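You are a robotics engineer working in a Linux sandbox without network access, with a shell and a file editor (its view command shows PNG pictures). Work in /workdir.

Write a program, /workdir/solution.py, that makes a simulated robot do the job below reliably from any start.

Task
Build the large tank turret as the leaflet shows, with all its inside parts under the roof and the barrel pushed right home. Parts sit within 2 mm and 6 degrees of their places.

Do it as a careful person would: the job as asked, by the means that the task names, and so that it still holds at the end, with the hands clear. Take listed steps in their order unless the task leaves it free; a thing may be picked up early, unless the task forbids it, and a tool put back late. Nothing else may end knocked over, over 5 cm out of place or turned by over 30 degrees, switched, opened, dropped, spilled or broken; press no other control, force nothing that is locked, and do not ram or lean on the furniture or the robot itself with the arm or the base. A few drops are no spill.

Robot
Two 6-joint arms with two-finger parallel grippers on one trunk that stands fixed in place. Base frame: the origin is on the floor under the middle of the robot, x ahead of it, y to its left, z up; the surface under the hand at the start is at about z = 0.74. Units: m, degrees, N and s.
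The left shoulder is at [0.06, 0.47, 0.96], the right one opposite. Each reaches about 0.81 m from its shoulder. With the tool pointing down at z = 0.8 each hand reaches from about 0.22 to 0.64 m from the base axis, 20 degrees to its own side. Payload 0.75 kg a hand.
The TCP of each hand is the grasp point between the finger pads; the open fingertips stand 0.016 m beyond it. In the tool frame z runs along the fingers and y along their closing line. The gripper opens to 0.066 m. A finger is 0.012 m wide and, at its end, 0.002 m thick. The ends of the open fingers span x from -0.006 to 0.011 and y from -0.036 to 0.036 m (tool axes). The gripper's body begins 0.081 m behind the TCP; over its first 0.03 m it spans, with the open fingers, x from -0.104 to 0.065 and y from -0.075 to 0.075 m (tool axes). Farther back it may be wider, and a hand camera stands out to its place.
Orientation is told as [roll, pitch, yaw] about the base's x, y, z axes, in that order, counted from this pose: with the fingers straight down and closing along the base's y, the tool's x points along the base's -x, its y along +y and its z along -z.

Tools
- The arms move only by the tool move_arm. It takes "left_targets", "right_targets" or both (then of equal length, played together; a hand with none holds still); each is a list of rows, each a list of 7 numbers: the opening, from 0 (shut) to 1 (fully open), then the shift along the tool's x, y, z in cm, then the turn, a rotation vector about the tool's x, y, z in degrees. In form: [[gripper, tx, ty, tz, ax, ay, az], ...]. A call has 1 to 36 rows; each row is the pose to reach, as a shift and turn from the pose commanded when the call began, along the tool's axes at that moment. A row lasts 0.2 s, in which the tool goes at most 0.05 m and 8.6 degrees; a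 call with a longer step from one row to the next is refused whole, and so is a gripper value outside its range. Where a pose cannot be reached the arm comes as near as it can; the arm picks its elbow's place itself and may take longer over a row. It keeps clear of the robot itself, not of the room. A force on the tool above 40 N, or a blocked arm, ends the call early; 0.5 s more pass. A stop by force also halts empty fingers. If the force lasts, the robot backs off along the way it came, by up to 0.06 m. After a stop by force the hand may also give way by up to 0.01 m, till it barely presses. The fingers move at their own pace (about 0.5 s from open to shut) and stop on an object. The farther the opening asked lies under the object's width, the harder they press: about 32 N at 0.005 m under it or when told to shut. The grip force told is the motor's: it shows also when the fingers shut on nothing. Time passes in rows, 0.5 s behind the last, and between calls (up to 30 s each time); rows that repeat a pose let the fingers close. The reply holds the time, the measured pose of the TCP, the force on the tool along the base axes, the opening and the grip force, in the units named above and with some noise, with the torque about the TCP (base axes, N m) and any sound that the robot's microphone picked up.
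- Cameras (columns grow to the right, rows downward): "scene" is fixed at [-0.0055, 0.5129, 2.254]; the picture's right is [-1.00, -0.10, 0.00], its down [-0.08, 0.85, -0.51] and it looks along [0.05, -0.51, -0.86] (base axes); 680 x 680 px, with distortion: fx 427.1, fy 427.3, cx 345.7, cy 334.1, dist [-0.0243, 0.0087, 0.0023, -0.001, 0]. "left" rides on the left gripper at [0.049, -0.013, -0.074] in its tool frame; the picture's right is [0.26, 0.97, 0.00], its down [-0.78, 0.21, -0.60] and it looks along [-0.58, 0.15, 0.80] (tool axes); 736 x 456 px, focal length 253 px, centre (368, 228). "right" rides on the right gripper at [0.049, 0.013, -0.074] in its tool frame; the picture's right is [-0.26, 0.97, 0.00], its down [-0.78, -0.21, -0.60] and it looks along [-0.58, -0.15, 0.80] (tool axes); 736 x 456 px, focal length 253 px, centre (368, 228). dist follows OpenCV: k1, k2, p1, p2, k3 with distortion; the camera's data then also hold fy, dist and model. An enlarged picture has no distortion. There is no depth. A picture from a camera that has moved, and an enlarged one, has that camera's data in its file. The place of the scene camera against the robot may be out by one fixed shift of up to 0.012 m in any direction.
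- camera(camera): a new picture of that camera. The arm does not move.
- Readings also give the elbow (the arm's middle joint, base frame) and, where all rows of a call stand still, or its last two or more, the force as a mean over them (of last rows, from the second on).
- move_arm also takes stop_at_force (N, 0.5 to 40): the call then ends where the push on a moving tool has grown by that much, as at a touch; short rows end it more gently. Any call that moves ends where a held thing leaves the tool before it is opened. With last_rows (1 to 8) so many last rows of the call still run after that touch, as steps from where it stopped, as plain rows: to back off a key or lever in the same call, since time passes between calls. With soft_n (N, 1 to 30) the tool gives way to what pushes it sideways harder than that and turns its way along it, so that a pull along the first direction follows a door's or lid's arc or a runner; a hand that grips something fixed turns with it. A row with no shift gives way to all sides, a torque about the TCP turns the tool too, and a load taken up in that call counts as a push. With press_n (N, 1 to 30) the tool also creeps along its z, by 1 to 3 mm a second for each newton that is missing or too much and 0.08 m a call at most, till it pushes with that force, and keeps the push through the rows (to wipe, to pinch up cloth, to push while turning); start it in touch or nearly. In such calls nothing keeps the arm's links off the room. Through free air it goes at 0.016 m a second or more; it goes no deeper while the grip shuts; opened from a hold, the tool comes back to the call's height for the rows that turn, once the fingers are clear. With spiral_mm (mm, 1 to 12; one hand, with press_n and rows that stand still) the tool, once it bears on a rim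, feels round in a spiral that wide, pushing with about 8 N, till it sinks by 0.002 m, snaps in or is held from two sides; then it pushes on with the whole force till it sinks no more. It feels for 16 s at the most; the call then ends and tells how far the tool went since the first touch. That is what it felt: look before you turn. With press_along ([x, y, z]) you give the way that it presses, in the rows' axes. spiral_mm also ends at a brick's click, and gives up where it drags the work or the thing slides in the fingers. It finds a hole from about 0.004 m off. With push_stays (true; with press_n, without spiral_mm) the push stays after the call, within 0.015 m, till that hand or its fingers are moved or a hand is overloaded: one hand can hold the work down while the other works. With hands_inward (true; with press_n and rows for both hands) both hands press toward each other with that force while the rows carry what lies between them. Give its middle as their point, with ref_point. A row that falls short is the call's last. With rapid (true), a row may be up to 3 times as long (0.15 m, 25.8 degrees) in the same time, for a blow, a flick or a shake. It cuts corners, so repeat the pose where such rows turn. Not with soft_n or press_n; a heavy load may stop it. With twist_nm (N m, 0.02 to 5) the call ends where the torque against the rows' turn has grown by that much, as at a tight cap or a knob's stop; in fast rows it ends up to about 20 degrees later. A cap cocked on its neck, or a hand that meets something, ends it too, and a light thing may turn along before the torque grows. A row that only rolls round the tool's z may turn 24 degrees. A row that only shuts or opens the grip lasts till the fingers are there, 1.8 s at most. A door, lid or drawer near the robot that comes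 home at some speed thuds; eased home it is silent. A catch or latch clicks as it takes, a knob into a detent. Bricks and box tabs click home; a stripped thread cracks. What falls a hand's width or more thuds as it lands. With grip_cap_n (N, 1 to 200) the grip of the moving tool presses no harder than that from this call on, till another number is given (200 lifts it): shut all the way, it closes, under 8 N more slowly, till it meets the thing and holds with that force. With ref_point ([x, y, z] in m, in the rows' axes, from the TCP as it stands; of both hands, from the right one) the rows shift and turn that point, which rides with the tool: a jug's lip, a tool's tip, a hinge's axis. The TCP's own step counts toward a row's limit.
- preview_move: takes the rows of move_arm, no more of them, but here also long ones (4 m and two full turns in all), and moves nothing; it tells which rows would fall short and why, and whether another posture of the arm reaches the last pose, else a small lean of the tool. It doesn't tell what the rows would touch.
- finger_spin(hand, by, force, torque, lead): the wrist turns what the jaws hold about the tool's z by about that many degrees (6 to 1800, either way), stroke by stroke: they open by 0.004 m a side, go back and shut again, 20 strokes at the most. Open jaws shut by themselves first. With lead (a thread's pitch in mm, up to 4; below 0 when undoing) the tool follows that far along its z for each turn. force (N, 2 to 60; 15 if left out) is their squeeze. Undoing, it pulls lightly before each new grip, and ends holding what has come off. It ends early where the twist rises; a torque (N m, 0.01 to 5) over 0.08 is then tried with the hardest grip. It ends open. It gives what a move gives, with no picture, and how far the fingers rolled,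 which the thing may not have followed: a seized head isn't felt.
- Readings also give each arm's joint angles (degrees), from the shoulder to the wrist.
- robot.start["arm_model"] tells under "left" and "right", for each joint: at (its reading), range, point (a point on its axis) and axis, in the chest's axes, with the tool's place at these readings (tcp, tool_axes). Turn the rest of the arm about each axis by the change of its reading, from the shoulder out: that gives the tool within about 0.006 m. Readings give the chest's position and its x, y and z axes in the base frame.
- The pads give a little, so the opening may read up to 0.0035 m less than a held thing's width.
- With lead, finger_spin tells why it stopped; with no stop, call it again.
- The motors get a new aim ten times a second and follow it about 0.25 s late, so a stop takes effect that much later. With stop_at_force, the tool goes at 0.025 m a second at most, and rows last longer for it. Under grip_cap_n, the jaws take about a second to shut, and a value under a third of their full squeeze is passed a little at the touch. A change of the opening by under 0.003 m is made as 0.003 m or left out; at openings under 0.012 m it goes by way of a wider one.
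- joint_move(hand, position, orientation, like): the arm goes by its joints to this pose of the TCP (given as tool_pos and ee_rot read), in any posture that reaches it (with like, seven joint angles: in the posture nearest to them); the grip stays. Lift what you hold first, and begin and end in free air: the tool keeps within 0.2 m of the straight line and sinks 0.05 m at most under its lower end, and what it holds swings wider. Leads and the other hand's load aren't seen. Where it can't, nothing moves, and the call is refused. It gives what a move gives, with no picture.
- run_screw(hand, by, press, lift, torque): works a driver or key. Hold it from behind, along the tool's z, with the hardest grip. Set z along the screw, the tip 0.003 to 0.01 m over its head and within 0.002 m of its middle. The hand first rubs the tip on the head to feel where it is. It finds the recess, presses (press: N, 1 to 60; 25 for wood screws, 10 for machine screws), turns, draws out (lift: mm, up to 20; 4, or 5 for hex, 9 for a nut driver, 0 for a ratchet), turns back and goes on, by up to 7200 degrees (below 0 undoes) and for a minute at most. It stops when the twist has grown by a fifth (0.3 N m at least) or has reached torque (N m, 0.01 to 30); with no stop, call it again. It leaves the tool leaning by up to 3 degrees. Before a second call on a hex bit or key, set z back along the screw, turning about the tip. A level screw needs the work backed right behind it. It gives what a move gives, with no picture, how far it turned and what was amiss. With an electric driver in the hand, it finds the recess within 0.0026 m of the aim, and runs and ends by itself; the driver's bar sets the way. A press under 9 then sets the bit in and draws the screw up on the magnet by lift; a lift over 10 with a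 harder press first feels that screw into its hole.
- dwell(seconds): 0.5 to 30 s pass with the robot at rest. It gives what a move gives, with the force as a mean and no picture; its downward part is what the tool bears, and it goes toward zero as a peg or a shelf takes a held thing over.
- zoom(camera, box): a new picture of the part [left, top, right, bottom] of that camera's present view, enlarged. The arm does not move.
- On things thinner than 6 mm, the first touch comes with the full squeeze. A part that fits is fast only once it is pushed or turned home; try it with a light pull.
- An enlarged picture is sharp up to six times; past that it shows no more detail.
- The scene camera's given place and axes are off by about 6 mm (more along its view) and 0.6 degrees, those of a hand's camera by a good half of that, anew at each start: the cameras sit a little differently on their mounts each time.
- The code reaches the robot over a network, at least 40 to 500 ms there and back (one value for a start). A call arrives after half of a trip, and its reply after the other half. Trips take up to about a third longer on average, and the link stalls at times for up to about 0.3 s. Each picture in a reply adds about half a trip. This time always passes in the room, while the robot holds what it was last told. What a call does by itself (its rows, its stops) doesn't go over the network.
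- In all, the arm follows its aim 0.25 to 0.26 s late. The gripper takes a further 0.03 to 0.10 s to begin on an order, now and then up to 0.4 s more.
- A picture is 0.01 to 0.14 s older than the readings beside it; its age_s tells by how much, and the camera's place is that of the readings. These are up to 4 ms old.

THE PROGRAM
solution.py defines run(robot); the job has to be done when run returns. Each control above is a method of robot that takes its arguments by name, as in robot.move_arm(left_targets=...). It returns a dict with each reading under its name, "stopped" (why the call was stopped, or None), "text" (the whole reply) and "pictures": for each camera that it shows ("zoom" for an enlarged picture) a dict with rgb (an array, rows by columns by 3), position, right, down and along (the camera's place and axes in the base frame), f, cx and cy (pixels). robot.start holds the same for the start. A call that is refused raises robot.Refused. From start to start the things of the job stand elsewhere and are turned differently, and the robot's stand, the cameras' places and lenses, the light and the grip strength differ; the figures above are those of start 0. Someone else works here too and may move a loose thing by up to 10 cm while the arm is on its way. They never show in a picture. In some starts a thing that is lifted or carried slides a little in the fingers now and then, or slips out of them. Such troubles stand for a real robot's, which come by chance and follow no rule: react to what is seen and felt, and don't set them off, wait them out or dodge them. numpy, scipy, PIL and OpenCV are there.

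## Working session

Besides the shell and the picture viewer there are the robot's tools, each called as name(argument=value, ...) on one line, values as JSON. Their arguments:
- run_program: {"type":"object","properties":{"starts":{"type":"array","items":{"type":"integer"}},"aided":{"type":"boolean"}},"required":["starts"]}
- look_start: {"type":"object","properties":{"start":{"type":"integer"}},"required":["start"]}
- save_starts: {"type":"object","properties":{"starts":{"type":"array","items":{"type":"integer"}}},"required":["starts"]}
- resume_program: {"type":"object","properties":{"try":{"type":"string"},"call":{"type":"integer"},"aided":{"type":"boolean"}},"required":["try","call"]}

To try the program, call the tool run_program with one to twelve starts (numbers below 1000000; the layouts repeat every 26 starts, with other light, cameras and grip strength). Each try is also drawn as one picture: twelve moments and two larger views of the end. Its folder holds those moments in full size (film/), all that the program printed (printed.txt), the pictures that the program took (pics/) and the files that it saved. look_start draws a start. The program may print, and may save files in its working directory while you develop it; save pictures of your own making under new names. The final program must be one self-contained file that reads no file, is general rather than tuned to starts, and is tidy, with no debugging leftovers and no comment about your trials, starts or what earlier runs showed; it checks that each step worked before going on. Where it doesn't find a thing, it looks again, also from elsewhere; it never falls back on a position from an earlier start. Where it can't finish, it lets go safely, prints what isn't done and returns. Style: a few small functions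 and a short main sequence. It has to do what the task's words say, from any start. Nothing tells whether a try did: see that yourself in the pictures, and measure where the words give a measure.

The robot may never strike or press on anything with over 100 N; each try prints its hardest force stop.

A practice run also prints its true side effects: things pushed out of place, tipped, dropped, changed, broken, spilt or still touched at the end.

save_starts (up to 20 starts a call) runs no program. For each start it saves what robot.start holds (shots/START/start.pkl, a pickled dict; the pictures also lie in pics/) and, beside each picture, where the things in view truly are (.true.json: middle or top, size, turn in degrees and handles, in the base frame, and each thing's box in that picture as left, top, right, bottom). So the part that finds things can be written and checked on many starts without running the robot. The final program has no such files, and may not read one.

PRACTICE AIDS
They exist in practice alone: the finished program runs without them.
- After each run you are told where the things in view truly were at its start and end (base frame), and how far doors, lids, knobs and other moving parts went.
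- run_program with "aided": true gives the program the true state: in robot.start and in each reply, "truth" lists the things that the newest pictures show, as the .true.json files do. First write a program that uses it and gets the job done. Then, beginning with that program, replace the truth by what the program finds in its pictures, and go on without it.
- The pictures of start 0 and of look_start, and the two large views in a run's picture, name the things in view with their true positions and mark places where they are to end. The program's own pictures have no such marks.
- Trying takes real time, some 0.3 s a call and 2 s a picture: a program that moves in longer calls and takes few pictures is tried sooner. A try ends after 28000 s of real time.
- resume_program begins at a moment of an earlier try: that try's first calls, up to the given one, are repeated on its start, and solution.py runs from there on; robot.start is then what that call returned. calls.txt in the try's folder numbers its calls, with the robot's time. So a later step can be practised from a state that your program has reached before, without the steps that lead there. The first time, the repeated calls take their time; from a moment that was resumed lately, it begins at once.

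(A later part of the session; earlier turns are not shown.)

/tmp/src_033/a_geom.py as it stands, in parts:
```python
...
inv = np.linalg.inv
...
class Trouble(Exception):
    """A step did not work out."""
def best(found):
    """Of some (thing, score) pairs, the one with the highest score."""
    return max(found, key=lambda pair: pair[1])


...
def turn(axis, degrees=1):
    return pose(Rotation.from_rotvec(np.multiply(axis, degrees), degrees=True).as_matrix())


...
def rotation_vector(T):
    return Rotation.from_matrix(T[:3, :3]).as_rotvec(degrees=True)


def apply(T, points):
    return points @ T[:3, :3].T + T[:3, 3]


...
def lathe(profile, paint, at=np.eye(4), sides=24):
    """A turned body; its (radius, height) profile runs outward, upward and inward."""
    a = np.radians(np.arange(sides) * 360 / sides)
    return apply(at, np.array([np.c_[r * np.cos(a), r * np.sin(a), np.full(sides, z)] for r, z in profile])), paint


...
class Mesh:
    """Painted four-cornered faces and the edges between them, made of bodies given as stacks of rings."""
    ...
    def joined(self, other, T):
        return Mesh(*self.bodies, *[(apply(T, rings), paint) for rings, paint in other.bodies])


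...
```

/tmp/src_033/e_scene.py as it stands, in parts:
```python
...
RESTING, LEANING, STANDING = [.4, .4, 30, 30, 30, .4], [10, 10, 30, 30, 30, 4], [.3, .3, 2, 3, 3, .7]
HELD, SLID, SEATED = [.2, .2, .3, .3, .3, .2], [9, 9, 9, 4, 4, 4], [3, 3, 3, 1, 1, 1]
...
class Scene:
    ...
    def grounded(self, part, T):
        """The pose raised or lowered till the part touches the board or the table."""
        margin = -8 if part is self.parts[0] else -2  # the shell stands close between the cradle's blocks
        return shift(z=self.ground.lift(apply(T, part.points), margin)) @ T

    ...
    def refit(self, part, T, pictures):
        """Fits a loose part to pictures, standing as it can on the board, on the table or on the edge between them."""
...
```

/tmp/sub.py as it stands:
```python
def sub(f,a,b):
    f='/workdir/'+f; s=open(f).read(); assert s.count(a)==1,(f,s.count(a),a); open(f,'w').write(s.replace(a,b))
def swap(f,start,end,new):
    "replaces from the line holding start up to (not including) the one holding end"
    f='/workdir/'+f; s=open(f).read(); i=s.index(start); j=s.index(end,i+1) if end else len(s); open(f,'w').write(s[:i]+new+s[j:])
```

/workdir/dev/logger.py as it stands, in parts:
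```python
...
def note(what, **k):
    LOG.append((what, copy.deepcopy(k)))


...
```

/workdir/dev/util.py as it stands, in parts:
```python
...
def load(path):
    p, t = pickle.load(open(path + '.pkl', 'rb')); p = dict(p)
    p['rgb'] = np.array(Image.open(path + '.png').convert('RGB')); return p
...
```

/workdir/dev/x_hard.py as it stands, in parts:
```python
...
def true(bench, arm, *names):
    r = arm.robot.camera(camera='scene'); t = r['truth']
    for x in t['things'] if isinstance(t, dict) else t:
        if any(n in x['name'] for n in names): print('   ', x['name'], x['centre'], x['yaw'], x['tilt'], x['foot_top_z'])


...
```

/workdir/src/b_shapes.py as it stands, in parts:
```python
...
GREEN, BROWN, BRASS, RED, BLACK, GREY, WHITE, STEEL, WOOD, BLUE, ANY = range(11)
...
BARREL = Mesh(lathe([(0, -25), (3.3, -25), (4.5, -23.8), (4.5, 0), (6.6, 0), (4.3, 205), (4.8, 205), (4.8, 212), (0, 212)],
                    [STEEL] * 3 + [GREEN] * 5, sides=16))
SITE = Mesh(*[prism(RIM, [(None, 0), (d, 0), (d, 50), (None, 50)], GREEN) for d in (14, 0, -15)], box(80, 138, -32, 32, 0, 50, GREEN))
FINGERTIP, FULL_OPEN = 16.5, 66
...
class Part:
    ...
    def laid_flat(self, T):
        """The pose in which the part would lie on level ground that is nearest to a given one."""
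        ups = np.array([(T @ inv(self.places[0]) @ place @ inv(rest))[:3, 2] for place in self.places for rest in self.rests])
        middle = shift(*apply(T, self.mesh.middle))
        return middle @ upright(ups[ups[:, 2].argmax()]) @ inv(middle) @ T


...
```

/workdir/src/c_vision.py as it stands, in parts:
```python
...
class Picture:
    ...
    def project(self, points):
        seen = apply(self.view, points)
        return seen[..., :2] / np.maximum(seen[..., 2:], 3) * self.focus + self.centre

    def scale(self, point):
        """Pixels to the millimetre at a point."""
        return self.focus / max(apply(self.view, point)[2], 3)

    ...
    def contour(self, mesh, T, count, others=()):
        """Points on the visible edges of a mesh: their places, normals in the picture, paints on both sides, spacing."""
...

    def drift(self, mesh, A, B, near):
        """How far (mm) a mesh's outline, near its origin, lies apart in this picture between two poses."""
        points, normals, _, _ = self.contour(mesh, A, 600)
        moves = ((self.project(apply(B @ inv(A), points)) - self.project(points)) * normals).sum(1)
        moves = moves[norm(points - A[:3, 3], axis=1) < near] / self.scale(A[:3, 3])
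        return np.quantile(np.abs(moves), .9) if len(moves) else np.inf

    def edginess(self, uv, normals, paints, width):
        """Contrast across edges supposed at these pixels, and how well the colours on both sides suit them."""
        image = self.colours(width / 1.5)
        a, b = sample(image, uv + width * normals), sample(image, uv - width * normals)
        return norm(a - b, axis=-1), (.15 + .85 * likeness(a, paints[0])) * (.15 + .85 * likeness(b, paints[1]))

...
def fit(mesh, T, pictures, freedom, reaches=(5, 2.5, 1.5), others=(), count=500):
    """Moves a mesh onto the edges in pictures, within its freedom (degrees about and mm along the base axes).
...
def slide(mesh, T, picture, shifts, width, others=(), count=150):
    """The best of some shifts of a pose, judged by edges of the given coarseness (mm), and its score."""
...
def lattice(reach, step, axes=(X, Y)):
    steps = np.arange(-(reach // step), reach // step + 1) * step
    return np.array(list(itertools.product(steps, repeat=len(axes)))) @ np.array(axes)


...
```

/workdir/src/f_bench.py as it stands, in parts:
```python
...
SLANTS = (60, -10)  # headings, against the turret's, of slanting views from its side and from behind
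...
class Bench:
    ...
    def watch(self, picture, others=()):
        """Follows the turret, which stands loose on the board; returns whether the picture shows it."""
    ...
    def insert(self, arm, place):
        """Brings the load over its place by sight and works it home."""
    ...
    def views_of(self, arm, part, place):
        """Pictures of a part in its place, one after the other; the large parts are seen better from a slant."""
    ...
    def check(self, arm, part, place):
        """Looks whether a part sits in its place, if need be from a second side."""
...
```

```bash
cd /workdir; cat src/f_bench.py
```

```text
# ---------------------------------------------------------------- the work

# Poses of the left hand (mirrored for the right) that show the table: x, y, z, heading, lean, roll. The first is the parking pose.
SURVEY = [(260, 380, 970, 0, 0, 0), (400, 340, 970, 0, 12, 0), (480, 300, 970, -10, 26, 0), (460, 100, 970, 0, 25, 0),
          (290, 110, 970, -10, 0, 0), (400, 130, 900, -90, 5, -15), (400, 260, 900, 70, 0, 15)]
VARIANTS = [(0, 0, 0), (-15, 45, 20), (-25, -30, -20)]  # shifts and turns of these poses, for looking again
SEARCH_ORDER = ['roof', 'shell', 'barrel', 'cupola', 'wide hatch', 'mantlet', 'small hatch', 'breech', 'seat', 'rack', 'radio']
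BACKING = hand(-92.5, 0, 26, 0, 20) @ shift(1.4, 0, -FINGERTIP)
SLANTS = (60, -10)  # headings, against the turret's, of slanting views from its side and from behind
TRIES = [(0, 0), (0, 0), (1.5, 0), (-1.5, 0), (0, 1.5), (0, -1.5)]  # where a part is offered to its place


def survey_poses(arm):
    return [hand(x, y * arm.sign, z, heading * arm.sign, lean, roll * arm.sign) for x, y, z, heading, lean, roll in SURVEY]


def heading_of(part, T):
    R = T @ inv(part.rests[0])
    return np.degrees(np.arctan2(R[1, 0], R[0, 0]))


def backed(T, distance):
    """A tool pose drawn back upward, without sweeping the fingers sideways."""
    return shift(*distance * unit(Z - T[2, 1] * T[:3, 1])) @ T


class Bench:
    """Both arms at work in the scene."""

    def __init__(self, robot):
        self.arms, self.parts = [Arm(robot, side) for side in ('left', 'right')], kit()
        self.turret, self.reserved = self.parts[0], []
        self.scene = self.busy = self.last_grip = None
        self.last_seen, self.rounds = np.eye(4), 0

    def fly(self, arm, T):
        """Takes a hand, and its load, over all that is known to stand on the way."""
        if self.scene is None:
            return arm.travel(T)
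        chart, points = self.scene.chart(arm.load), hand_points(arm.opening)
        load = apply(arm.held, arm.load.points) if arm.load else points[:0]
        droop = np.r_[0 * points, np.outer(norm(load, axis=1), -.3 * Z)]  # a load may hang down from the fingers

        def lifts(way):
            swept = apply_each(way, np.r_[points, load]) + droop
            return np.maximum(chart.lift(swept, 14) + 15, self.scene.board[2, 3] + 45 - swept[..., 2].min(1))

        arm.travel(T, lifts)

    def park(self, arm):
        self.fly(arm, survey_poses(arm)[0])

    def use(self, arm):
        """Opens a hand for work, and parks the other one."""
        if self.busy not in (arm, None):
            self.park(self.busy)
        self.busy = arm
        arm.set_grip(FULL_OPEN)

    def survey(self):
        """Pictures of the whole table, taken from other places each time."""
        pictures, (ahead, aside, swing) = [], VARIANTS[self.rounds % len(VARIANTS)]
        self.rounds += 1
        for arm in self.arms:
            self.use(arm)
            for T in survey_poses(arm):
                self.fly(arm, shift(ahead, aside * arm.sign) @ T @ turn(Z, swing * arm.sign))
                pictures.append(arm.look())
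        return pictures

    def begin(self):
        for arm in self.arms:
            arm.jump(survey_poses(arm)[0])
        pictures = self.survey()
        self.scene = Scene(calibrate(self.arms, pictures), self.parts)
        self.search(pictures)

    def close_look(self, point, size):
        arm = min(self.arms, key=lambda a: norm(point - a.shoulder) - 30 * (a is self.busy))
        self.use(arm)
        self.fly(arm, arm.viewpoint(point, 220, [np.degrees(np.arctan2(*(point - arm.shoulder)[1::-1]))], range(0, 55, 5)))
        return arm.look(point, size)

    def slanting_look(self, point, heading):
        """A picture from the left hand of a point in the turret's frame."""
        left, point = self.arms[0], apply(self.turret.pose, point)
        headings = heading_of(self.turret, self.turret.pose) + heading + np.array([0, -15, 15, -30])
        left.set_grip(FULL_OPEN)
        self.fly(left, left.viewpoint(point, 300, headings, (35, 30, 25)))
        return left.look(point, 110)

    def search(self, pictures):
        """Finds the parts whose place is not known: picks likely spots in the pictures and looks at each from near."""
        for part in sorted(self.scene.parts, key=lambda p: SEARCH_ORDER.index(p.name)):
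            tried = []
            while part.pose is None and len(tried) < 4:
                spot, heading = self.scene.likeliest(part, pictures, tried)
                views = [self.close_look(spot, part.mesh.radius + 25)] + pictures
                rivals = {p.name: p for p in self.scene.parts if p.pose is None and abs(p.mesh.radius - part.mesh.radius) < 20
                          and (GREEN in p.colours) == (GREEN in part.colours)}
                found = {p: self.scene.identify(p, views, spot, heading) for p in rivals.values()}
                winner = max(found, key=lambda p: found[p][1])
                note('search', part=part.name, spot=spot, heading=heading, best=winner.name, T=found[winner][0], score=found[winner][1])
                if found[winner][1] > .22:
                    winner.pose = found[winner][0]
                else:
                    tried.append(spot)

    def pick(self, arm, part, k):
        """Looks at a part from just above and takes it with grip k, unless it lies otherwise than was planned for."""
        grip, width, planned = part.grips[k], part.widths[k], part.pose
        self.use(arm)
        self.fly(arm, backed(planned @ grip, 48))
        middle = apply(planned, part.mesh.middle)
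        picture = arm.look(middle, part.mesh.radius + 20)
        T, score = self.scene.refit(part, planned, [picture])
        if score < .3:
            T, score = best([(T, score), self.scene.identify(part, [picture], middle, heading_of(part, planned))])
        note('pick', part=part.name, was=part.pose, T=T, score=score, grip=grip)
        part.pose = T if score > .22 else None
        if part.pose is None:
            raise Trouble(f'the {part.name} is no longer where it was')
        chart = self.scene.chart(part)
        if gap(planned, T, 20) > (3 if np.isinf(awkwardness(arm, part, T[None], chart)[0, k]) else 12):
            return False
        openings = width + np.arange(16, SLACK - 1, -1)
        free = chart.lift(apply(T @ grip, hand_points(openings)), 2) < 0
        arm.set_grip(openings[np.argmax(free | (openings == openings[-1]))])
        for distance in (14, 0):
            arm.glide(backed(T @ grip, distance), 6, learn=distance > 0)
            arm.settle(backed(T @ grip, distance), 1)
        arm.set_grip(0)
        miss = inv(T @ grip) @ arm.tool
        note('gripped', opening=arm.opening, width=width, miss=miss)
        if not -4.5 < arm.opening - width < 3:
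            raise Trouble(f'the fingers did not close on the {part.name}')
        arm.load, arm.held = part, inv(grip @ motion(np.r_[rotation_vector(miss) * Y, miss[:3, 3] * (X + Z)]))
        return True

    def sight(self, arm):
        """Takes a picture to see how the load sits in the hand."""
        part, picture = arm.load, arm.look()
        others = [(p.mesh, p.pose) for p in self.scene.near(picture.tool @ arm.held, part)]
        (T, score), (slid, better) = (fit(part.mesh, picture.tool @ arm.held, [picture], freedom, reaches, others)
                                      for freedom, reaches in ((HELD, (2.5, 1.5, 1)), (SLID, (7, 4, 2, 1))))
        if better > 1.2 * score:
            T, score = slid, better
        if part.mesh is CUPOLA:
            T = turned_to_slots(T, picture)
        note('sight', part=part.name, was=picture.tool @ arm.held, T=T, score=score, opening=arm.opening)
        if score < .1:
            raise Trouble(f'the {part.name} has slipped')
        arm.held = inv(picture.tool) @ T
        return picture

    def watch(self, picture, others=()):
        """Follows the turret, which stands loose on the board; returns whether the picture shows it."""
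        turret = self.turret
        start = self.scene.grounded(turret, turret.laid_flat(turret.pose))
        T, score = fit(turret.mesh, start, [picture], STANDING, (5, 2.5, 1.2), others, 1200)
        if score < .35:
            moved, _ = best(slide(turret.mesh, start @ turn(Z, a), picture, lattice(24, 2), 1.5, others, 600) for a in range(-12, 13, 2))
            T, score = best([(T, score), fit(turret.mesh, moved, [picture], STANDING, (5, 2.5, 1.2), others, 1200)])
        note('watch', was=turret.pose, T=T, score=score)
        if score > .27:
            turret.pose = self.last_seen = T
        return score > .27

    def need_turret(self, picture, others=()):
        if not self.watch(picture, others):
            self.turret.pose = None
            raise Trouble('the turret is no longer where it was')
        return True

    def sight_both(self, arm):
        """Sees how the load sits in the hand and where the turret stands, unless the roof hides it."""
        picture = self.sight(arm)
        if arm.load.mesh is not ROOF:
            self.need_turret(picture, [(arm.load.mesh, picture.tool @ arm.held)])

    def sight_barrel(self, arm):
        """Sees with the other hand, from two sides, how the barrel stands to the turret."""
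        turret, hand_mesh, pictures = self.turret, fingers(arm.opening), []
        for heading in SLANTS:
            picture = self.slanting_look(.8 * BORE[:3, 3], heading)
            self.need_turret(picture, [(BARREL, arm.tool @ arm.held), (hand_mesh, arm.tool)])
            pictures.append(picture.relative_to(turret.pose))
        tool = inv(turret.pose) @ arm.tool
        others = [(turret.mesh, np.eye(4)), (hand_mesh, tool)]
        T, score = best(fit(BARREL, tool @ turn(Y, a) @ arm.held, pictures, SLID, (7, 4, 2, 1.2), others) for a in (0, -8, 8))
        note('sight', part='barrel', was=arm.tool @ arm.held, T=turret.pose @ T, score=score, opening=arm.opening)
        if score < .2:
            raise Trouble('the barrel has slipped')
        arm.held = inv(tool) @ T

    def release(self, arm):
        arm.load.pose, arm.load = arm.tool @ arm.held, None
        arm.set_grip(arm.opening + SLACK + 2.5)
        arm.glide(backed(arm.tool, 12), 3, learn=False)
        arm.glide(backed(arm.tool, 40))

    def put_down(self, arm, T, look=True):
        self.fly(arm, shift(z=12) @ T @ inv(arm.held))
        if look:
            self.sight(arm)
        arm.glide(shift(z=4) @ T @ inv(arm.held), 4)
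        arm.settle(shift(z=4) @ T @ inv(arm.held), 1)
        arm.work_in(T @ inv(arm.held))
        self.release(arm)

    def fetch(self, part, goals, fitters):
        """Moves a part by stopovers till a hand holds it in a grip that suits a goal; returns that arm and goal."""
        for _ in range(10):
            arm, k, T, final = plan(self.scene, self.arms, part, goals, fitters, self.reserved)
            self.last_grip = part, k
            if self.pick(arm, part, k):
                if not self.in_bore(arm):
                    arm.glide(shift(z=20) @ arm.tool, learn=False)
                    self.sight(arm)
                if final:
                    return arm, T
                self.put_down(arm, T)
        raise Trouble(f'the {part.name} does not come to lie well')

    def aim(self, arm, place, back):
        """The tool's pose with its load that far short of a place in the turret."""
        return self.turret.pose @ place @ shift(z=back) @ inv(arm.held)

    def insert(self, arm, place):
        """Brings the load over its place by sight and works it home."""
        part = arm.load
        high = max(part.sink + 12, 60 - place[2, 3])
        twist = 4 if part.mesh in (SEAT, CUPOLA, SMALL_HATCH, WIDE_HATCH) else min(2, 70 / part.mesh.radius)
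        self.fly(arm, self.aim(arm, place, high))
        self.sight_both(arm)
        arm.settle(self.aim(arm, place, high), 1)
        for offset in TRIES:
            offered = place @ shift(*offset)
            arm.glide(self.aim(arm, offered, part.sink + 3), 5)
            self.sight_both(arm)
            arm.settle(self.aim(arm, offered, part.sink + 2), .6, arm.held[:3, 3])
            short = arm.work_in(self.aim(arm, offered, 0), twist)
            note('insert', part=part.name, short=short)
            if short < 2.2:
                return self.release(arm)
        raise Trouble(f'the {part.name} does not go in')

    def back_up(self, arm):
        """Sets the fingertips of a hand against the turret's rear wall."""
        arm.set_grip(22)
        self.fly(arm, self.turret.pose @ shift(-8, 0, 45) @ BACKING)
        arm.glide(self.turret.pose @ shift(-6) @ BACKING, 6)
        arm.glide(self.turret.pose @ BACKING, 2)
        arm.settle(self.turret.pose @ BACKING, 1)

    def depth(self, arm, place):
        """How far the load still stands out of its place."""
        return (inv(self.turret.pose @ place) @ arm.tool @ arm.held)[2, 3]

    def shove(self, arm, other, place):
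        """Pushes the barrel in till the other hand gives way, then eases off; returns how far it stays short."""
        rest, way = other.tool, -self.turret.pose[:3, 0]
        back, given = min(self.depth(arm, place), arm.load.sink), 0
        while self.depth(arm, place) + given - back < 13 and back > -25:
            back -= 4
            T = shift(z=-1.5 * (back < 5)) @ self.aim(arm, place, back)  # a little low, to keep the mantlet down
            arm.glide(T, 2, learn=False)
            if self.depth(arm, place) + given - back > 3:
                arm.wiggle(T, .7)
            other.read(arm.reply)
            given = (other.tool - rest)[:3, 3] @ way
            note('shove', back=back, given=given, short=self.depth(arm, place) + given, off=(arm.tool - T)[:3, 3])
        self.turret.pose = shift(*given * way) @ self.turret.pose
        short = self.depth(arm, place)
        arm.glide(arm.tool, learn=False)
        return short

    def push_home(self, arm, place):
        """Slides the barrel into the mantlet, against the left hand."""
        left, sink = self.arms[0], arm.load.sink
        if not self.in_bore(arm):
            self.fly(arm, self.aim(arm, place, sink + 15))
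        for offset in TRIES:
            offered = place @ shift(*offset)
            self.sight_barrel(arm)
            if not self.in_bore(arm):
                arm.glide(self.aim(arm, offered, sink + 6), 3)
                self.sight_barrel(arm)
                arm.settle(self.aim(arm, offered, sink + 3), .7, apply(arm.held, -sink * Z), self.turret.pose[:3, 0])
            self.back_up(left)
            short = self.shove(arm, left, offered)
            left.glide(self.turret.pose @ shift(-8) @ BACKING, 3, learn=False)
            self.park(left)
            if short < 4:
                return self.release(arm)
            if not self.in_bore(arm):
                arm.glide(self.aim(arm, place, sink + 15), 3, learn=False)
        raise Trouble('the barrel does not go in')

    def in_bore(self, arm):
        """Whether a hand holds the barrel with its spigot in the mantlet."""
        return arm.load.mesh is BARREL and gap(arm.tool @ arm.held, self.last_seen @ BORE @ shift(z=5), 0) < 15

    def views_of(self, arm, part, place):
        """Pictures of a part in its place, one after the other; the large parts are seen better from a slant."""
        if part.mesh.radius > LARGE:
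            self.use(self.arms[0])
            for heading in SLANTS:
                yield self.slanting_look(.8 * place[:3, 3], heading)
        else:
            arm.set_grip(FULL_OPEN)
            yield arm.look()
            yield self.close_look(apply(self.turret.pose, place[:3, 3] / 2), 110)

    def check(self, arm, part, place):
        """Looks whether a part sits in its place, if need be from a second side."""
        turret, T, score = self.turret, None, 0
        for picture in self.views_of(arm, part, place):
            if self.watch(picture, [(part.mesh, part.pose)]):
                goal = turret.pose @ place
                T, score = fit(part.mesh, goal, [picture], SEATED, (4, 2, 1.2), [(turret.mesh, turret.pose)])
                drift = picture.drift(part.mesh, goal, T, 30 if part.mesh is BARREL else np.inf)
                note('check', part=part.name, was=goal, T=T, score=score, drift=drift)
                if score > .18 and drift < 2.2 and (part.turns > 2 or abs(rotation_vector(inv(goal) @ T)[2]) < 5):
                    return
        if T is None:
            turret.pose = None
        T, score = best([(T, score), self.scene.refit(part, part.pose, [picture])])
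        part.pose = T if score > .24 else None
        raise Trouble(f'the {part.name} is not in its place')

    def build_in(self, part):
        if part.mesh is ROOF:
            self.need_turret(self.close_look(self.turret.pose[:3, 3], 110))
        goals = self.turret.pose @ part.places
        arm, T = self.fetch(part, goals, self.arms[1:] if part.mesh is BARREL else self.arms[:1])
        place = inv(self.turret.pose) @ T
        (self.push_home if part.mesh is BARREL else self.insert)(arm, place)
        self.check(arm, part, place)
        self.turret.mesh = self.turret.mesh.joined(part.mesh, place)
        self.scene.parts.remove(part)

    def set_up_shell(self, shell):
        """Takes the shell out of its cradle, to where the hands reach into it."""
        site = choose_site(self.scene, self.arms)
        self.reserved = [(SITE, site)]
        for part in in_the_way(self.scene, self.arms, site):
            self.put_down(*self.fetch(part, None, self.arms))
        self.put_down(*self.fetch(shell, site[None], self.arms))

    def let_go(self):
        """Puts back what a hand still holds, and parks both arms."""
        for arm in self.arms:
            if arm.load:
                arm.set_grip(0)
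                if arm.opening < 2:
                    arm.load.pose, arm.load = None, None
                elif self.in_bore(arm):
                    self.release(arm)
            if arm.grip == 0 and not arm.load:
                arm.set_grip(arm.opening + SLACK)
            self.park(arm)
            arm.jump(survey_poses(arm)[0])
            if arm.load:
                self.put_down(arm, arm.load.pose, look=False)
                self.park(arm)
        self.busy = None

    def find_lost(self):
        """Searches for the parts whose place is not known; returns whether all are found."""
        for attempt in range(5):
            lost = [part.name for part in self.scene.parts if part.pose is None]
            if not lost:
                return True
            print('not found:', *lost)
            if attempt < 4:
                self.search(self.survey())

    def persist(self, step, part):
        """Does a step with a part; after trouble, lets go, finds what is lost and tries again."""
        for attempt in range(8):
            try:
                if attempt:
                    self.let_go()
                if not self.find_lost():
                    break
                return step(part)
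            except Trouble as trouble:
                print(f'{part.name}: {trouble}')
                note('trouble', text=str(trouble))
                if attempt and self.last_grip:
                    self.last_grip[0].shun(self.last_grip[1])
        raise Trouble(f'gave up on the {part.name}')
```

```bash
cd /workdir; cat dev/logger.py dev/x_build.py dev/mk.sh dev/t_check.py dev/t_err.py dev/events.py dev/judge.py dev/env.py; cat /tmp/sub.py
```

```text
import pickle, time
np.set_printoptions(legacy='1.25', suppress=True, precision=1, linewidth=200)
LOG = []


def note(what, **k):
    LOG.append((what, copy.deepcopy(k)))


class Spy:
    "passes calls on, and keeps pictures, readings and truth"
    def __init__(s, robot): s.robot, s.start, s.Refused, s.calls = robot, robot.start, robot.Refused, 0
    def __getattr__(s, name):
        def call(**k):
            r = getattr(s.robot, name)(**k); s.calls += 1
            if name in ('move_arm', 'joint_move'):
                extra = [l for l in r['text'].split('\n') if not l.startswith(('time_s', 'left_', 'right_', 'chest'))]
                if extra or r['stopped']: note('said', call=s.calls, text=extra, stopped=r['stopped'])
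            if 'truth' in r and r.get('pictures'): LOG.append(('truth', r['truth']))
            return r
        return call


_init = Picture.__init__
def _logged(self, arm, data):
    _init(self, arm, data); self.index = sum(e[0] == 'picture' for e in LOG)
    d = dict(data); d['rgb'] = cv2.imencode('.png', data['rgb'])[1]
    LOG.append(('picture', dict(side=arm.side, data=d, reply={k: v for k, v in arm.reply.items() if k not in ('pictures', 'truth', 'arm_model')}, call=getattr(arm.robot, 'calls', 0))))
Picture.__init__ = _logged


def save(bench, robot):
    cal = bench.scene and (bench.scene.board, [(a.offsets, a.mount, a.balance, None) for a in bench.arms])
    pickle.dump(dict(start=robot.start, log=LOG, cal=cal), open('log.pkl', 'wb'))


def checkpoint(bench, name):
    arms = [{k: v for k, v in vars(a).items() if k not in ('robot', 'reply', 'load')} for a in bench.arms]
    note('state', name=name, call=bench.arms[0].robot.calls, arms=arms, board=bench.scene.board, busy=bench.arms.index(bench.busy) if bench.busy else 0,
         poses=[p.pose for p in bench.parts], loose=[p in bench.scene.parts for p in bench.parts], site=bench.reserved[0][1] if bench.reserved else None)


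_follow = Arm.follow
def _logged_follow(self, path, learn=True):
    before, sag, play = self.joints, self.sag.copy(), self.play.copy()
    _follow(self, path, learn)
    note('follow', side=self.side, before=before, aim=np.array(path[-1]), after=self.joints, sag=sag, play=play, n=len(path), learn=learn)
Arm.follow = _logged_follow


_send = Arm.send
def _logged_send(self, rows):
    _send(self, rows)
    note('sent', side=self.side, command=self.inverse(self.command) + self.offsets, joints=self.joints, sag=self.sag * self.strain(self.joints), opening=self.opening,
         wrench=self.reply[self.side + '_wrist_force'] + self.reply[self.side + '_ft_torque'], time=self.reply['time_s'])
Arm.send = _logged_send


def run(robot):
    bench = restore(robot) if 'restore' in globals() else Bench(Spy(robot))
    try:
        if not bench.scene:
            bench.begin()
            checkpoint(bench, 'shell')
        if not bench.reserved:
            bench.persist(bench.set_up_shell, bench.turret)
        for part in bench.scene.parts[1:]:
            note('part', part=part.name, call=bench.arms[0].robot.calls); checkpoint(bench, part.name)
            bench.persist(bench.build_in, part)
        bench.let_go()
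    except Trouble as trouble:
        print(trouble)
        bench.let_go()
    finally:
        save(bench, robot)
    print([p.name for p in bench.scene.parts[1:]], round(time.process_time()))
#!/bin/bash
# usage: mk.sh file... : concatenates into solution.py
cd /workdir; cat "$@" > solution.py; python3 -c "import ast;ast.parse(open('solution.py').read())" && wc -l solution.py
"redo the checks of the large parts"
from env import *
K={p.name:p for p in kit()}
STUB = Mesh(lathe([(0, -25), (4.5, -25), (4.5, 0), (6.6, 0), (6, 50)], [STEEL] * 2 + [GREEN] * 2, sides=16))
for f in sys.argv[1:]:
    arms,pics,notes,B=load_log(f); turret=SHELL; out=f[-11:]; part=None; state=0
    for j,(w,k,i) in enumerate(notes):
        if w=='part':
            if part: turret=turret.joined(part.mesh,place)
            part=K[k['part']]; state=0; place=part.places[0]
        if w in('insert','shove'): state=1
        if w=='sight': state=0
        if w=='trouble' and part.name=='roof' and state: break
        if w=='watch': last=k['T']; start=k['was']
        if w=='check': place=inv(last)@k['was']
        if w=='watch' and state and part.mesh.radius>LARGE:
            p=pics[i]; mesh=STUB if part.mesh is BARREL else part.mesh; out+=f' | {part.name[0]}'
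            for dz in (0,-4):
                pl=shift(z=dz)@part.places[0]
                J,js=fit(turret.joined(mesh,pl),start,[p],STANDING,(5,2.5,1.2),(),1200)
                W,ws=fit(turret,J,[p],STANDING,(4,2,1.2),[(mesh,J@part.places[0])],1200); goal=W@pl
                T,s=fit(mesh,goal,[p],SEATED,(4,2,1.2),[(turret,W)])
                out+=f" j{js:.2f} w{ws:.2f} s{s:.2f} d{p.drift(mesh,goal,T,999):.1f} t{np.degrees(np.arccos(T[2,2])):.1f}" if dz==0 else f" (d{p.drift(mesh,goal,T,999):.1f})"
    print(out)
"t_err.py run from to : errors of the noted fits"
from env import *
arms,pics,notes,B=load_log(sys.argv[1]); K={p.name:p for p in kit()}
for w,k,i in notes:
    if int(sys.argv[2])<=i<=int(sys.argv[3]):
        if w in('pick','sight','check','search'):
            n=k['part']; t=[(np.array(x['centre'])*1000,x['tilt'],x['yaw']) for m,x in pics[i].truth or [] if m==n]
            est=apply(k['T'],K[n].mesh.middle); t.sort(key=lambda x:norm(x[0]-est))
            print(w,i,n,pics[i].arm.side[0],est.round(1),'err',(est-t[0][0]).round(1) if t else '', 'tilt',round(np.degrees(np.arccos(k['T'][2,2])),1),'yaw',round(np.degrees(np.arctan2(k['T'][1,0],k['T'][0,0]))), t and t[0][1:],round(k['score'],2), 'lean',round(np.degrees(np.arccos(-pics[i].tool[2,2]))))
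        if w=='gripped': print('   gripped',k['opening'],k['width'],k['miss'][:3,3].round(1))
        if w=='insert': print('   short',round(k['short'],1))
        if w=='plan': print('   plan',round(k['total'],1))
"one line per part and all that was unusual"
from env import *
K={p.name:p for p in kit()}
def d(k,m=np.zeros(3)): return norm(apply(k['T'],m)-apply(k['was'],m)),norm(rotation_vector(k['T']@inv(k['was'])))
for f in sys.argv[1:]:
    L=pickle.load(open(f+'/log.pkl','rb')); i=-1; out=f.split('/')[-1]+':'; 
    for w,k in L['log']:
        if w=='picture': i+=1
        elif w=='part': out+=f"\n  {k['part']}@{k['call']}:"
        elif w=='site': out+=f" site{k['cost']:.0f}"
        elif w=='search' and k['score']<.3: out+=f" search#{i}({k['part']}>{k['best']} {k['score']:.2f})"
        elif w in('pick','sight','check'):
            a,b=d(k,K[k['part']].mesh.middle); b*=K[k['part']].turns<10
            if w=='pick': out+=' P' if k['part'] in out.split('\n')[-1][:14] else ' P('+k['part']+')'
            if w=='check' and 'drift' in k: a=k['drift']; b=0
            if a>(1.5 if w=='check' else 4) or b>(3 if w=='check' else 6) or k['score']<(.22 if w=='sight' else .27): out+=f" {w}#{i}[{a:.1f}mm {b:.0f}deg s{k['score']:.2f}]"
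        elif w=='watch':
            a,b=d(k)
            if (a>3 or k['score']<.3) and k['score']>0: out+=f" watch#{i}[{a:.0f}mm s{k['score']:.2f}]"
        elif w=='wiggle': out+='w'
        elif w=='insert': out+=f" I{k['short']:.1f} "
        elif w=='shove': out+=f" {k['short']:.0f}/{k['given']:.0f}"
        elif w=='trouble': out+=f" !!#{i} {k['text'][:75]}!!"
    print(out)
"true offsets of the parts from their places, from the last truth that shows each with the shell"
from env import *
K=kit()
for f in sys.argv[1:]:
    L=pickle.load(open(f+'/log.pkl','rb')); last={}
    for w,k in L['log']:
        if w!='truth': continue
        T=[(NAME.get(SHORT.get(x['name']),SHORT.get(x['name'],x['name'])),x) for x in (k['things'] if isinstance(k,dict) else k) if 'centre' in x]
        s=[x for n,x in T if n=='shell']
        if not s: continue
        S=shift(*1000*np.array(s[0]['centre']))@turn(Z,s[0]['yaw'])@shift(-5.0,0,-25)
        for j,p in enumerate(K[1:]):
            c=[(apply(inv(S),1000*np.array(x['centre']))-apply(p.places[0],p.mesh.middle),x) for n,x in T if n==p.name]
            if c:
                d,x=min(c,key=lambda t:norm(t[0]))
                if norm(d)<15 or p.name!='seat': last[j]=(d,(x['yaw']-s[0]['yaw']+180/p.turns)%(360/p.turns)-180/p.turns,x['tilt'])
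    out=[]
    for j,p in enumerate(K[1:]):
        if j not in last: out.append(p.name+' unseen'); continue
        d,yaw,tilt=last[j]
        if p.name=='barrel': d=d+[0,0,5.5]; tilt=0; d[1]/=2
        bad=np.abs(d).max()>1.9 or (p.turns<7 and abs(yaw)>3) or tilt>2
        out.append(f"{p.name[:5]} {d.round(0).astype(int)} y{yaw*(p.turns<7):.0f} t{tilt}".replace('  ',' ').replace('[ ','[') if bad or os.environ.get('ALL') else '.')
    print(f.split('/')[-1],*out)
import sys,os,pickle,glob,time,json; sys.path.insert(0,'/workdir/dev')
for f in sorted(glob.glob('/workdir/src/*.py')): exec(compile(open(f).read(),f,'exec'))
from PIL import Image
from layouts import SHORT
np.set_printoptions(suppress=True,precision=2,linewidth=200)
class R_: pass
def load_survey(f):
    L=pickle.load(open(f,'rb')); r=R_(); r.start=L['start']; arms=[Arm(r,s) for s in ('left','right')]; pics=[]; T={}
    for s,reply,v in L['views']:
        a=arms[s=='right']; a.read(reply); pics.append(Picture(a,v['pictures'][s]))
        t=v['truth']
        for x in t['things'] if isinstance(t,dict) else t: T[SHORT.get(x['name'],x['name']),tuple(x['centre'])]=x
    return arms,pics,[(k[0],x) for k,x in T.items()]
def plan_view(p,B,xr=(260,-220),yr=(500,-500),res=1,z=0):
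    P=np.stack([*np.meshgrid(np.arange(xr[0],xr[1],-res),np.arange(yr[0],yr[1],-res),indexing='ij')],-1); P=apply(B,np.dstack([P,0*P[...,0]+z]))
    uv=p.project(P); return sample(p.rgb,uv), sample(p.clear,uv)*unit(p.camera[:3,3]-P)[...,2]
def overlay(p,items,scale=1,crop=None,gamma=.7):
    im=cv2.resize((255*(p.rgb/255)**gamma).astype('u1'),None,fx=scale,fy=scale,interpolation=cv2.INTER_AREA if scale<1 else cv2.INTER_CUBIC)
    for mesh,T,*o in items:
        P=p.contour(mesh,T,500,*o)[0]
        for u,v in (p.project(P)*scale).astype(int): im[v,u]=(255,0,255)
    return im
def tile(ims,cols,out='/workdir/pics/sheet.png'):
    ims=list(ims)
    while len(ims)%cols: ims.append(0*ims[0])
    Image.fromarray(np.vstack([np.hstack(ims[k:k+cols]) for k in range(0,len(ims),cols)])).save(out)
def calibrated(f):
    arms,pics,T=load_survey(f); B,cal=pickle.load(open('/workdir/dev/cal.pkl','rb'))[f]
    for a,c in zip(arms,cal): a.offsets,a.mount,a.balance=c
    for p in pics: p.locate()
    return arms,pics,T,B
NAME={'small':'small hatch','wide':'wide hatch'}
def truth_pose(part,x):
    "pose from the truth, for upright parts"
    R=turn(Z,x['yaw'])@(part.rests[0] if part.name=='barrel' or (part.name=='mantlet' and x['tilt']>8) else np.eye(4))
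    return shift(*np.array(x['centre'])*1000)@R@shift(*-part.mesh.middle)
def load_log(f):
    "arms, pictures, notes, truths of a logged run"
    L=pickle.load(open(f if f.endswith('.pkl') else f+'/log.pkl','rb')); r=R_(); r.start=L['start']; arms=[Arm(r,s) for s in ('left','right')]
    B=None
    if L.get('cal'):
        B=L['cal'][0]
        for a,c in zip(arms,L['cal'][1]): a.offsets,a.mount,a.balance,a.told_mount=c
    pics=[]; notes=[]; truth=None
    for what,k in L['log']:
        if what=='picture':
            a=arms[k['side']=='right']; a.read(k['reply']); d=dict(k['data']); d['rgb']=cv2.imdecode(d['rgb'],1); p=Picture(a,d); p.truth=truth; p.call=k['call']; pics.append(p)
            if 'mount' in k and len(pics)>14: a.offsets,a.mount=k['offsets'],k['mount']; p.locate()
        elif what=='truth': truth=[(NAME.get(SHORT.get(x['name']),SHORT.get(x['name'],x['name'])),x) for x in (k['things'] if isinstance(k,dict) else k)]
        else: notes.append((what,k,len(pics)-1))
    return arms,pics,notes,B
def all_truth(pics):
    T={}
    for p in pics:
        for n,x in p.truth or []:
            if 'centre' in x: T[n,tuple(x['centre'])]=x
    return [(k[0],x) for k,x in T.items()]
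NOTES=[]
def note(what,**k): NOTES.append((what,k))
def truth_scene(n):
    "scene from the saved truth of a layout (tilts guessed)"
    from layouts import things
    r=R_(); r.start=pickle.load(open(f'/workdir/shots/{n}/start.pkl','rb')); arms=[Arm(r,s) for s in ('left','right')]
    T={}
    for cam in ('scene','left','right'):
        for x in json.load(open(f'/workdir/shots/{n}/pics/000_{cam}.true.json'))['things']:
            if 'centre' in x: k=SHORT.get(x['name'],x['name']); T[NAME.get(k,k),tuple(x['centre'])]=x
    T=[(k[0],x) for k,x in T.items()]
    b=[x for k,x in T if k=='board'][0]; parts=kit(); S=Scene(shift(1000*b['centre'][0],1000*b['centre'][1],748)@turn(Z,b['yaw']+90),parts)
    for k,x in T:
        for p in parts:
            if p.name==k and p.pose is None:
                rest=p.rests[0 if k=='barrel' else 2 if x['tilt']>120 else 1 if x['tilt']>60 else 0]
                p.pose=S.lying(p,1000*np.array(x['centre']),turn(Z,x['yaw'])@rest); break
    return arms,S
def sub(f,a,b):
    f='/workdir/'+f; s=open(f).read(); assert s.count(a)==1,(f,s.count(a),a); open(f,'w').write(s.replace(a,b))
def swap(f,start,end,new):
    "replaces from the line holding start up to (not including) the one holding end"
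    f='/workdir/'+f; s=open(f).read(); i=s.index(start); j=s.index(end,i+1) if end else len(s); open(f,'w').write(s[:i]+new+s[j:])
```

```bash
cd /workdir; cp -r src /tmp/src_034; cat > /tmp/e1.py <<'EOF'
import sys; sys.path.insert(0,'/tmp')
from sub import *
sub('src/b_shapes.py',"SITE = Mesh(","STUB = Mesh(lathe([(0, -25), (4.5, -25), (4.5, 0), (6.6, 0), (6, 50)], [STEEL] * 2 + [GREEN] * 2, sides=16))  # the barrel's root\nSITE = Mesh(")
swap('src/c_vision.py',"    def drift(self","    def edginess",'''    def drift(self, mesh, A, B):
        """How far (mm) a mesh's outline lies apart in this picture between two poses."""
        points, normals, _, _ = self.contour(mesh, A, 600)
        moves = ((self.project(apply(B @ inv(A), points)) - self.project(points)) * normals).sum(1)
        return np.quantile(np.abs(moves), .9) / self.scale(A[:3, 3]) if len(moves) else np.inf

''')
swap('src/f_bench.py',"    def watch(self","    def need_turret",'''    def watch(self, picture, mesh, others=()):
        """Follows the turret, which stands loose on the board; returns whether the picture shows it."""
        def fitted(P):
            return fit(mesh, P, [picture], STANDING, (5, 2.5, 1.2), others, 1200)

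        turret = self.turret
        start = self.scene.grounded(turret, turret.laid_flat(turret.pose))
        T, score = fitted(start)
        if score < .35:
            moved, _ = best(slide(mesh, start @ turn(Z, a), picture, lattice(24, 2), 1.5, others, 600) for a in range(-12, 13, 2))
            T, score = best([(T, score), fitted(moved)])
        note('watch', was=turret.pose, T=T, score=score)
        if score > .25:
            turret.pose = self.last_seen = T
        return score > .25

''')
sub('src/f_bench.py',"if not self.watch(picture, others):","if not self.watch(picture, self.turret.mesh, others):")
sub('src/f_bench.py',"""            for heading in SLANTS:
                yield self.slanting_look""","""            for heading in (60, 45):
                yield self.slanting_look""")
swap('src/f_bench.py',"    def check(self","    def build_in",'''    def check(self, arm, part, place):
        """Looks whether a part sits in its place, if need be twice, and then counts it to the turret."""
        turret, T, score = self.turret, None, 0
        mesh, limit = (STUB, 4) if part.mesh is BARREL else (part.mesh, 2.2)  # the barrel droops a little in its bore
        whole = turret.mesh.joined(mesh, place)
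        for picture in self.views_of(arm, part, place):
            if self.watch(picture, whole):
                base, _ = fit(turret.mesh, turret.pose, [picture], STANDING, (4, 2, 1.2), [(mesh, turret.pose @ place)], 1200)
                T, score = fit(mesh, base @ place, [picture], SEATED, (4, 2, 1.2), [(turret.mesh, base)])
                twisted = part.turns <= 2 and abs(rotation_vector(inv(base @ place) @ T)[2]) > 5
                note('check', part=part.name, was=base @ place, T=T, score=score, drift=picture.drift(mesh, base @ place, T))
                if score > .18 and picture.drift(mesh, base @ place, T) < limit and not twisted:
                    turret.mesh = whole
                    return self.scene.parts.remove(part)
        if T is None:
            turret.pose = None
        T, score = best([(T, score), self.scene.refit(part, part.pose, [picture])])
        part.pose = T if score > .24 else None
        raise Trouble(f'the {part.name} is not in its place')

''')
sub('src/f_bench.py',"""        self.turret.mesh = self.turret.mesh.joined(part.mesh, place)
        self.scene.parts.remove(part)
""","")
sub('src/f_bench.py',"if short < 4:","if short < 3:")
EOF
python3 /tmp/e1.py; cd dev; cat t_edges.py; cat multi.py; python3 - <<'EOF'
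import json
for x in json.load(open('/workdir/shots/3/pics/000_scene.true.json'))['things']: print({k:v for k,v in x.items() if k!='box'})
EOF
```

```text
"t_edges.py part kind run... : crops with contour points coloured by strength"
from env import *
K={p.name:p for p in kit()}
name,kinds=sys.argv[1],sys.argv[2].split(','); ims=[]; px=int(os.environ.get('PX',375)); part=K[name]
for f in sys.argv[3:]:
    arms,pics,notes,B=load_log(f); seen=set()
    for w,k,i in notes:
        if w in kinds and k.get('best',k.get('part'))==name and k['score']>.16 and w not in seen:
            seen.add(w); p=pics[i]; T,score=fit(part.mesh,k['T'],[p],[2,2,2,2,2,2],(2.5,1.5)); centre=apply(T,part.mesh.middle)
            c=p.project(centre); r=(part.mesh.radius+4)*p.scale(centre); s=px/(2*r); M=np.array([[s,0,px/2-s*(c[0]-.5)-.5],[0,s,px/2-s*(c[1]-.5)-.5]])
            im=cv2.warpAffine((255*(p.rgb/255)**.8).astype('u1'),M,(px,px),flags=cv2.INTER_CUBIC)
            P,n,paints,_=p.contour(part.mesh,T,500); off,st=p.edges_near(P,n,paints,1.5); q=(st*np.exp(-(off/.8)**2)).max(0)
            for (u,v),g in zip((p.project(P)-c)*s+px/2,q): cv2.circle(im,(int(u),int(v)),2,(255,0,0) if g<.15 else (255,0,255) if g<.4 else (0,255,0),-1)
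            cv2.putText(im,f'{f[-7:]} {w} {i} {score:.2f}',(5,20),0,.6,(255,255,255),2); ims.append(im)
tile(ims,1500//px)
"multi.py half run:idx,idx ... : one sheet from several runs"
import sys,os,subprocess,numpy as np
from PIL import Image
ims=[]; px=int(os.environ.get('PX',480))
for a in sys.argv[2:]:
    r,idx=a.split(':'); idx=idx.split(',')
    subprocess.run([sys.executable,'view.py','../runs/'+r.replace('_','_start'),sys.argv[1],*idx]); im=np.array(Image.open('../pics/sheet.png')); cols=im.shape[1]//px
    ims+=[im[k//cols*px:(k//cols+1)*px,k%cols*px:(k%cols+1)*px] for k in range(len(idx))]
cols=min(1500//px,len(ims)); ims+=[0*ims[0]]*(-len(ims)%cols)
Image.fromarray(np.vstack([np.hstack(ims[k:k+cols]) for k in range(0,len(ims),cols)])).save('../pics/sheet.png')
{'name': 'model breech', 'centre': [0.441, 0.353, 0.766], 'size': [0.072, 0.024, 0.037], 'yaw': -99.0, 'tilt': 0, 'foot_top_z': [0.748, 0.785]}
{'name': 'model radio', 'centre': [0.631, 0.194, 0.761], 'size': [0.03, 0.016, 0.027], 'yaw': 58.0, 'tilt': 0, 'foot_top_z': [0.748, 0.775]}
{'name': 'stowage rack', 'centre': [0.327, 0.108, 0.761], 'size': [0.026, 0.056, 0.03], 'yaw': -73.0, 'tilt': 13, 'foot_top_z': [0.74, 0.783]}
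{'name': 'round turret seat', 'centre': [0.441, 0.091, 0.761], 'size': [0.022, 0.022, 0.026], 'yaw': -50.0, 'tilt': 0, 'foot_top_z': [0.748, 0.774]}
{'name': 'round turret seat', 'centre': [0.435, 0.047, 0.761], 'size': [0.022, 0.022, 0.026], 'yaw': -13.0, 'tilt': 0, 'foot_top_z': [0.748, 0.774]}
{'name': 'turret roof', 'centre': [0.566, 0.35, 0.76], 'size': [0.175, 0.123, 0.024], 'yaw': -116.0, 'tilt': 0, 'foot_top_z': [0.748, 0.771]}
{'name': 'turret cupola', 'centre': [0.517, -0.288, 0.759], 'size': [0.046, 0.046, 0.022], 'yaw': 120.0, 'tilt': 0, 'foot_top_z': [0.748, 0.77]}
{'name': 'wide cupola hatch', 'centre': [0.512, -0.358, 0.758], 'size': [0.042, 0.042, 0.021], 'yaw': 96.0, 'tilt': 0, 'foot_top_z': [0.748, 0.769]}
{'name': 'small roof hatch', 'centre': [0.536, -0.172, 0.757], 'size': [0.034, 0.034, 0.019], 'yaw': -116.0, 'tilt': 0, 'foot_top_z': [0.748, 0.767]}
{'name': 'turret mantlet', 'centre': [0.577, -0.111, 0.763], 'size': [0.032, 0.04, 0.038], 'yaw': 11.0, 'tilt': 16, 'foot_top_z': [0.74, 0.786]}
{'name': 'model barrel', 'centre': [0.349, -0.062, 0.754], 'size': [0.237, 0.013, 0.013], 'yaw': 72.0, 'tilt': 1, 'foot_top_z': [0.746, 0.761]}
{'name': 'turret project board', 'centre': [0.485, 0.0, 0.752], 'size': [0.8, 0.3, 0.025], 'yaw': -90.0, 'tilt': 0, 'foot_top_z': [0.74, 0.765]}
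{'name': 'large turret shell', 'centre': [0.54, 0.049, 0.773], 'size': [0.196, 0.134, 0.05], 'yaw': -90.0, 'tilt': 0, 'foot_top_z': [0.748, 0.798]}
```

```bash
cd /workdir/dev; PX=500 python3 t_edges.py "small hatch" pick,sight ../runs/034_start14 ../runs/034_start3 ../runs/034_start20
```

```text
(no output)
```

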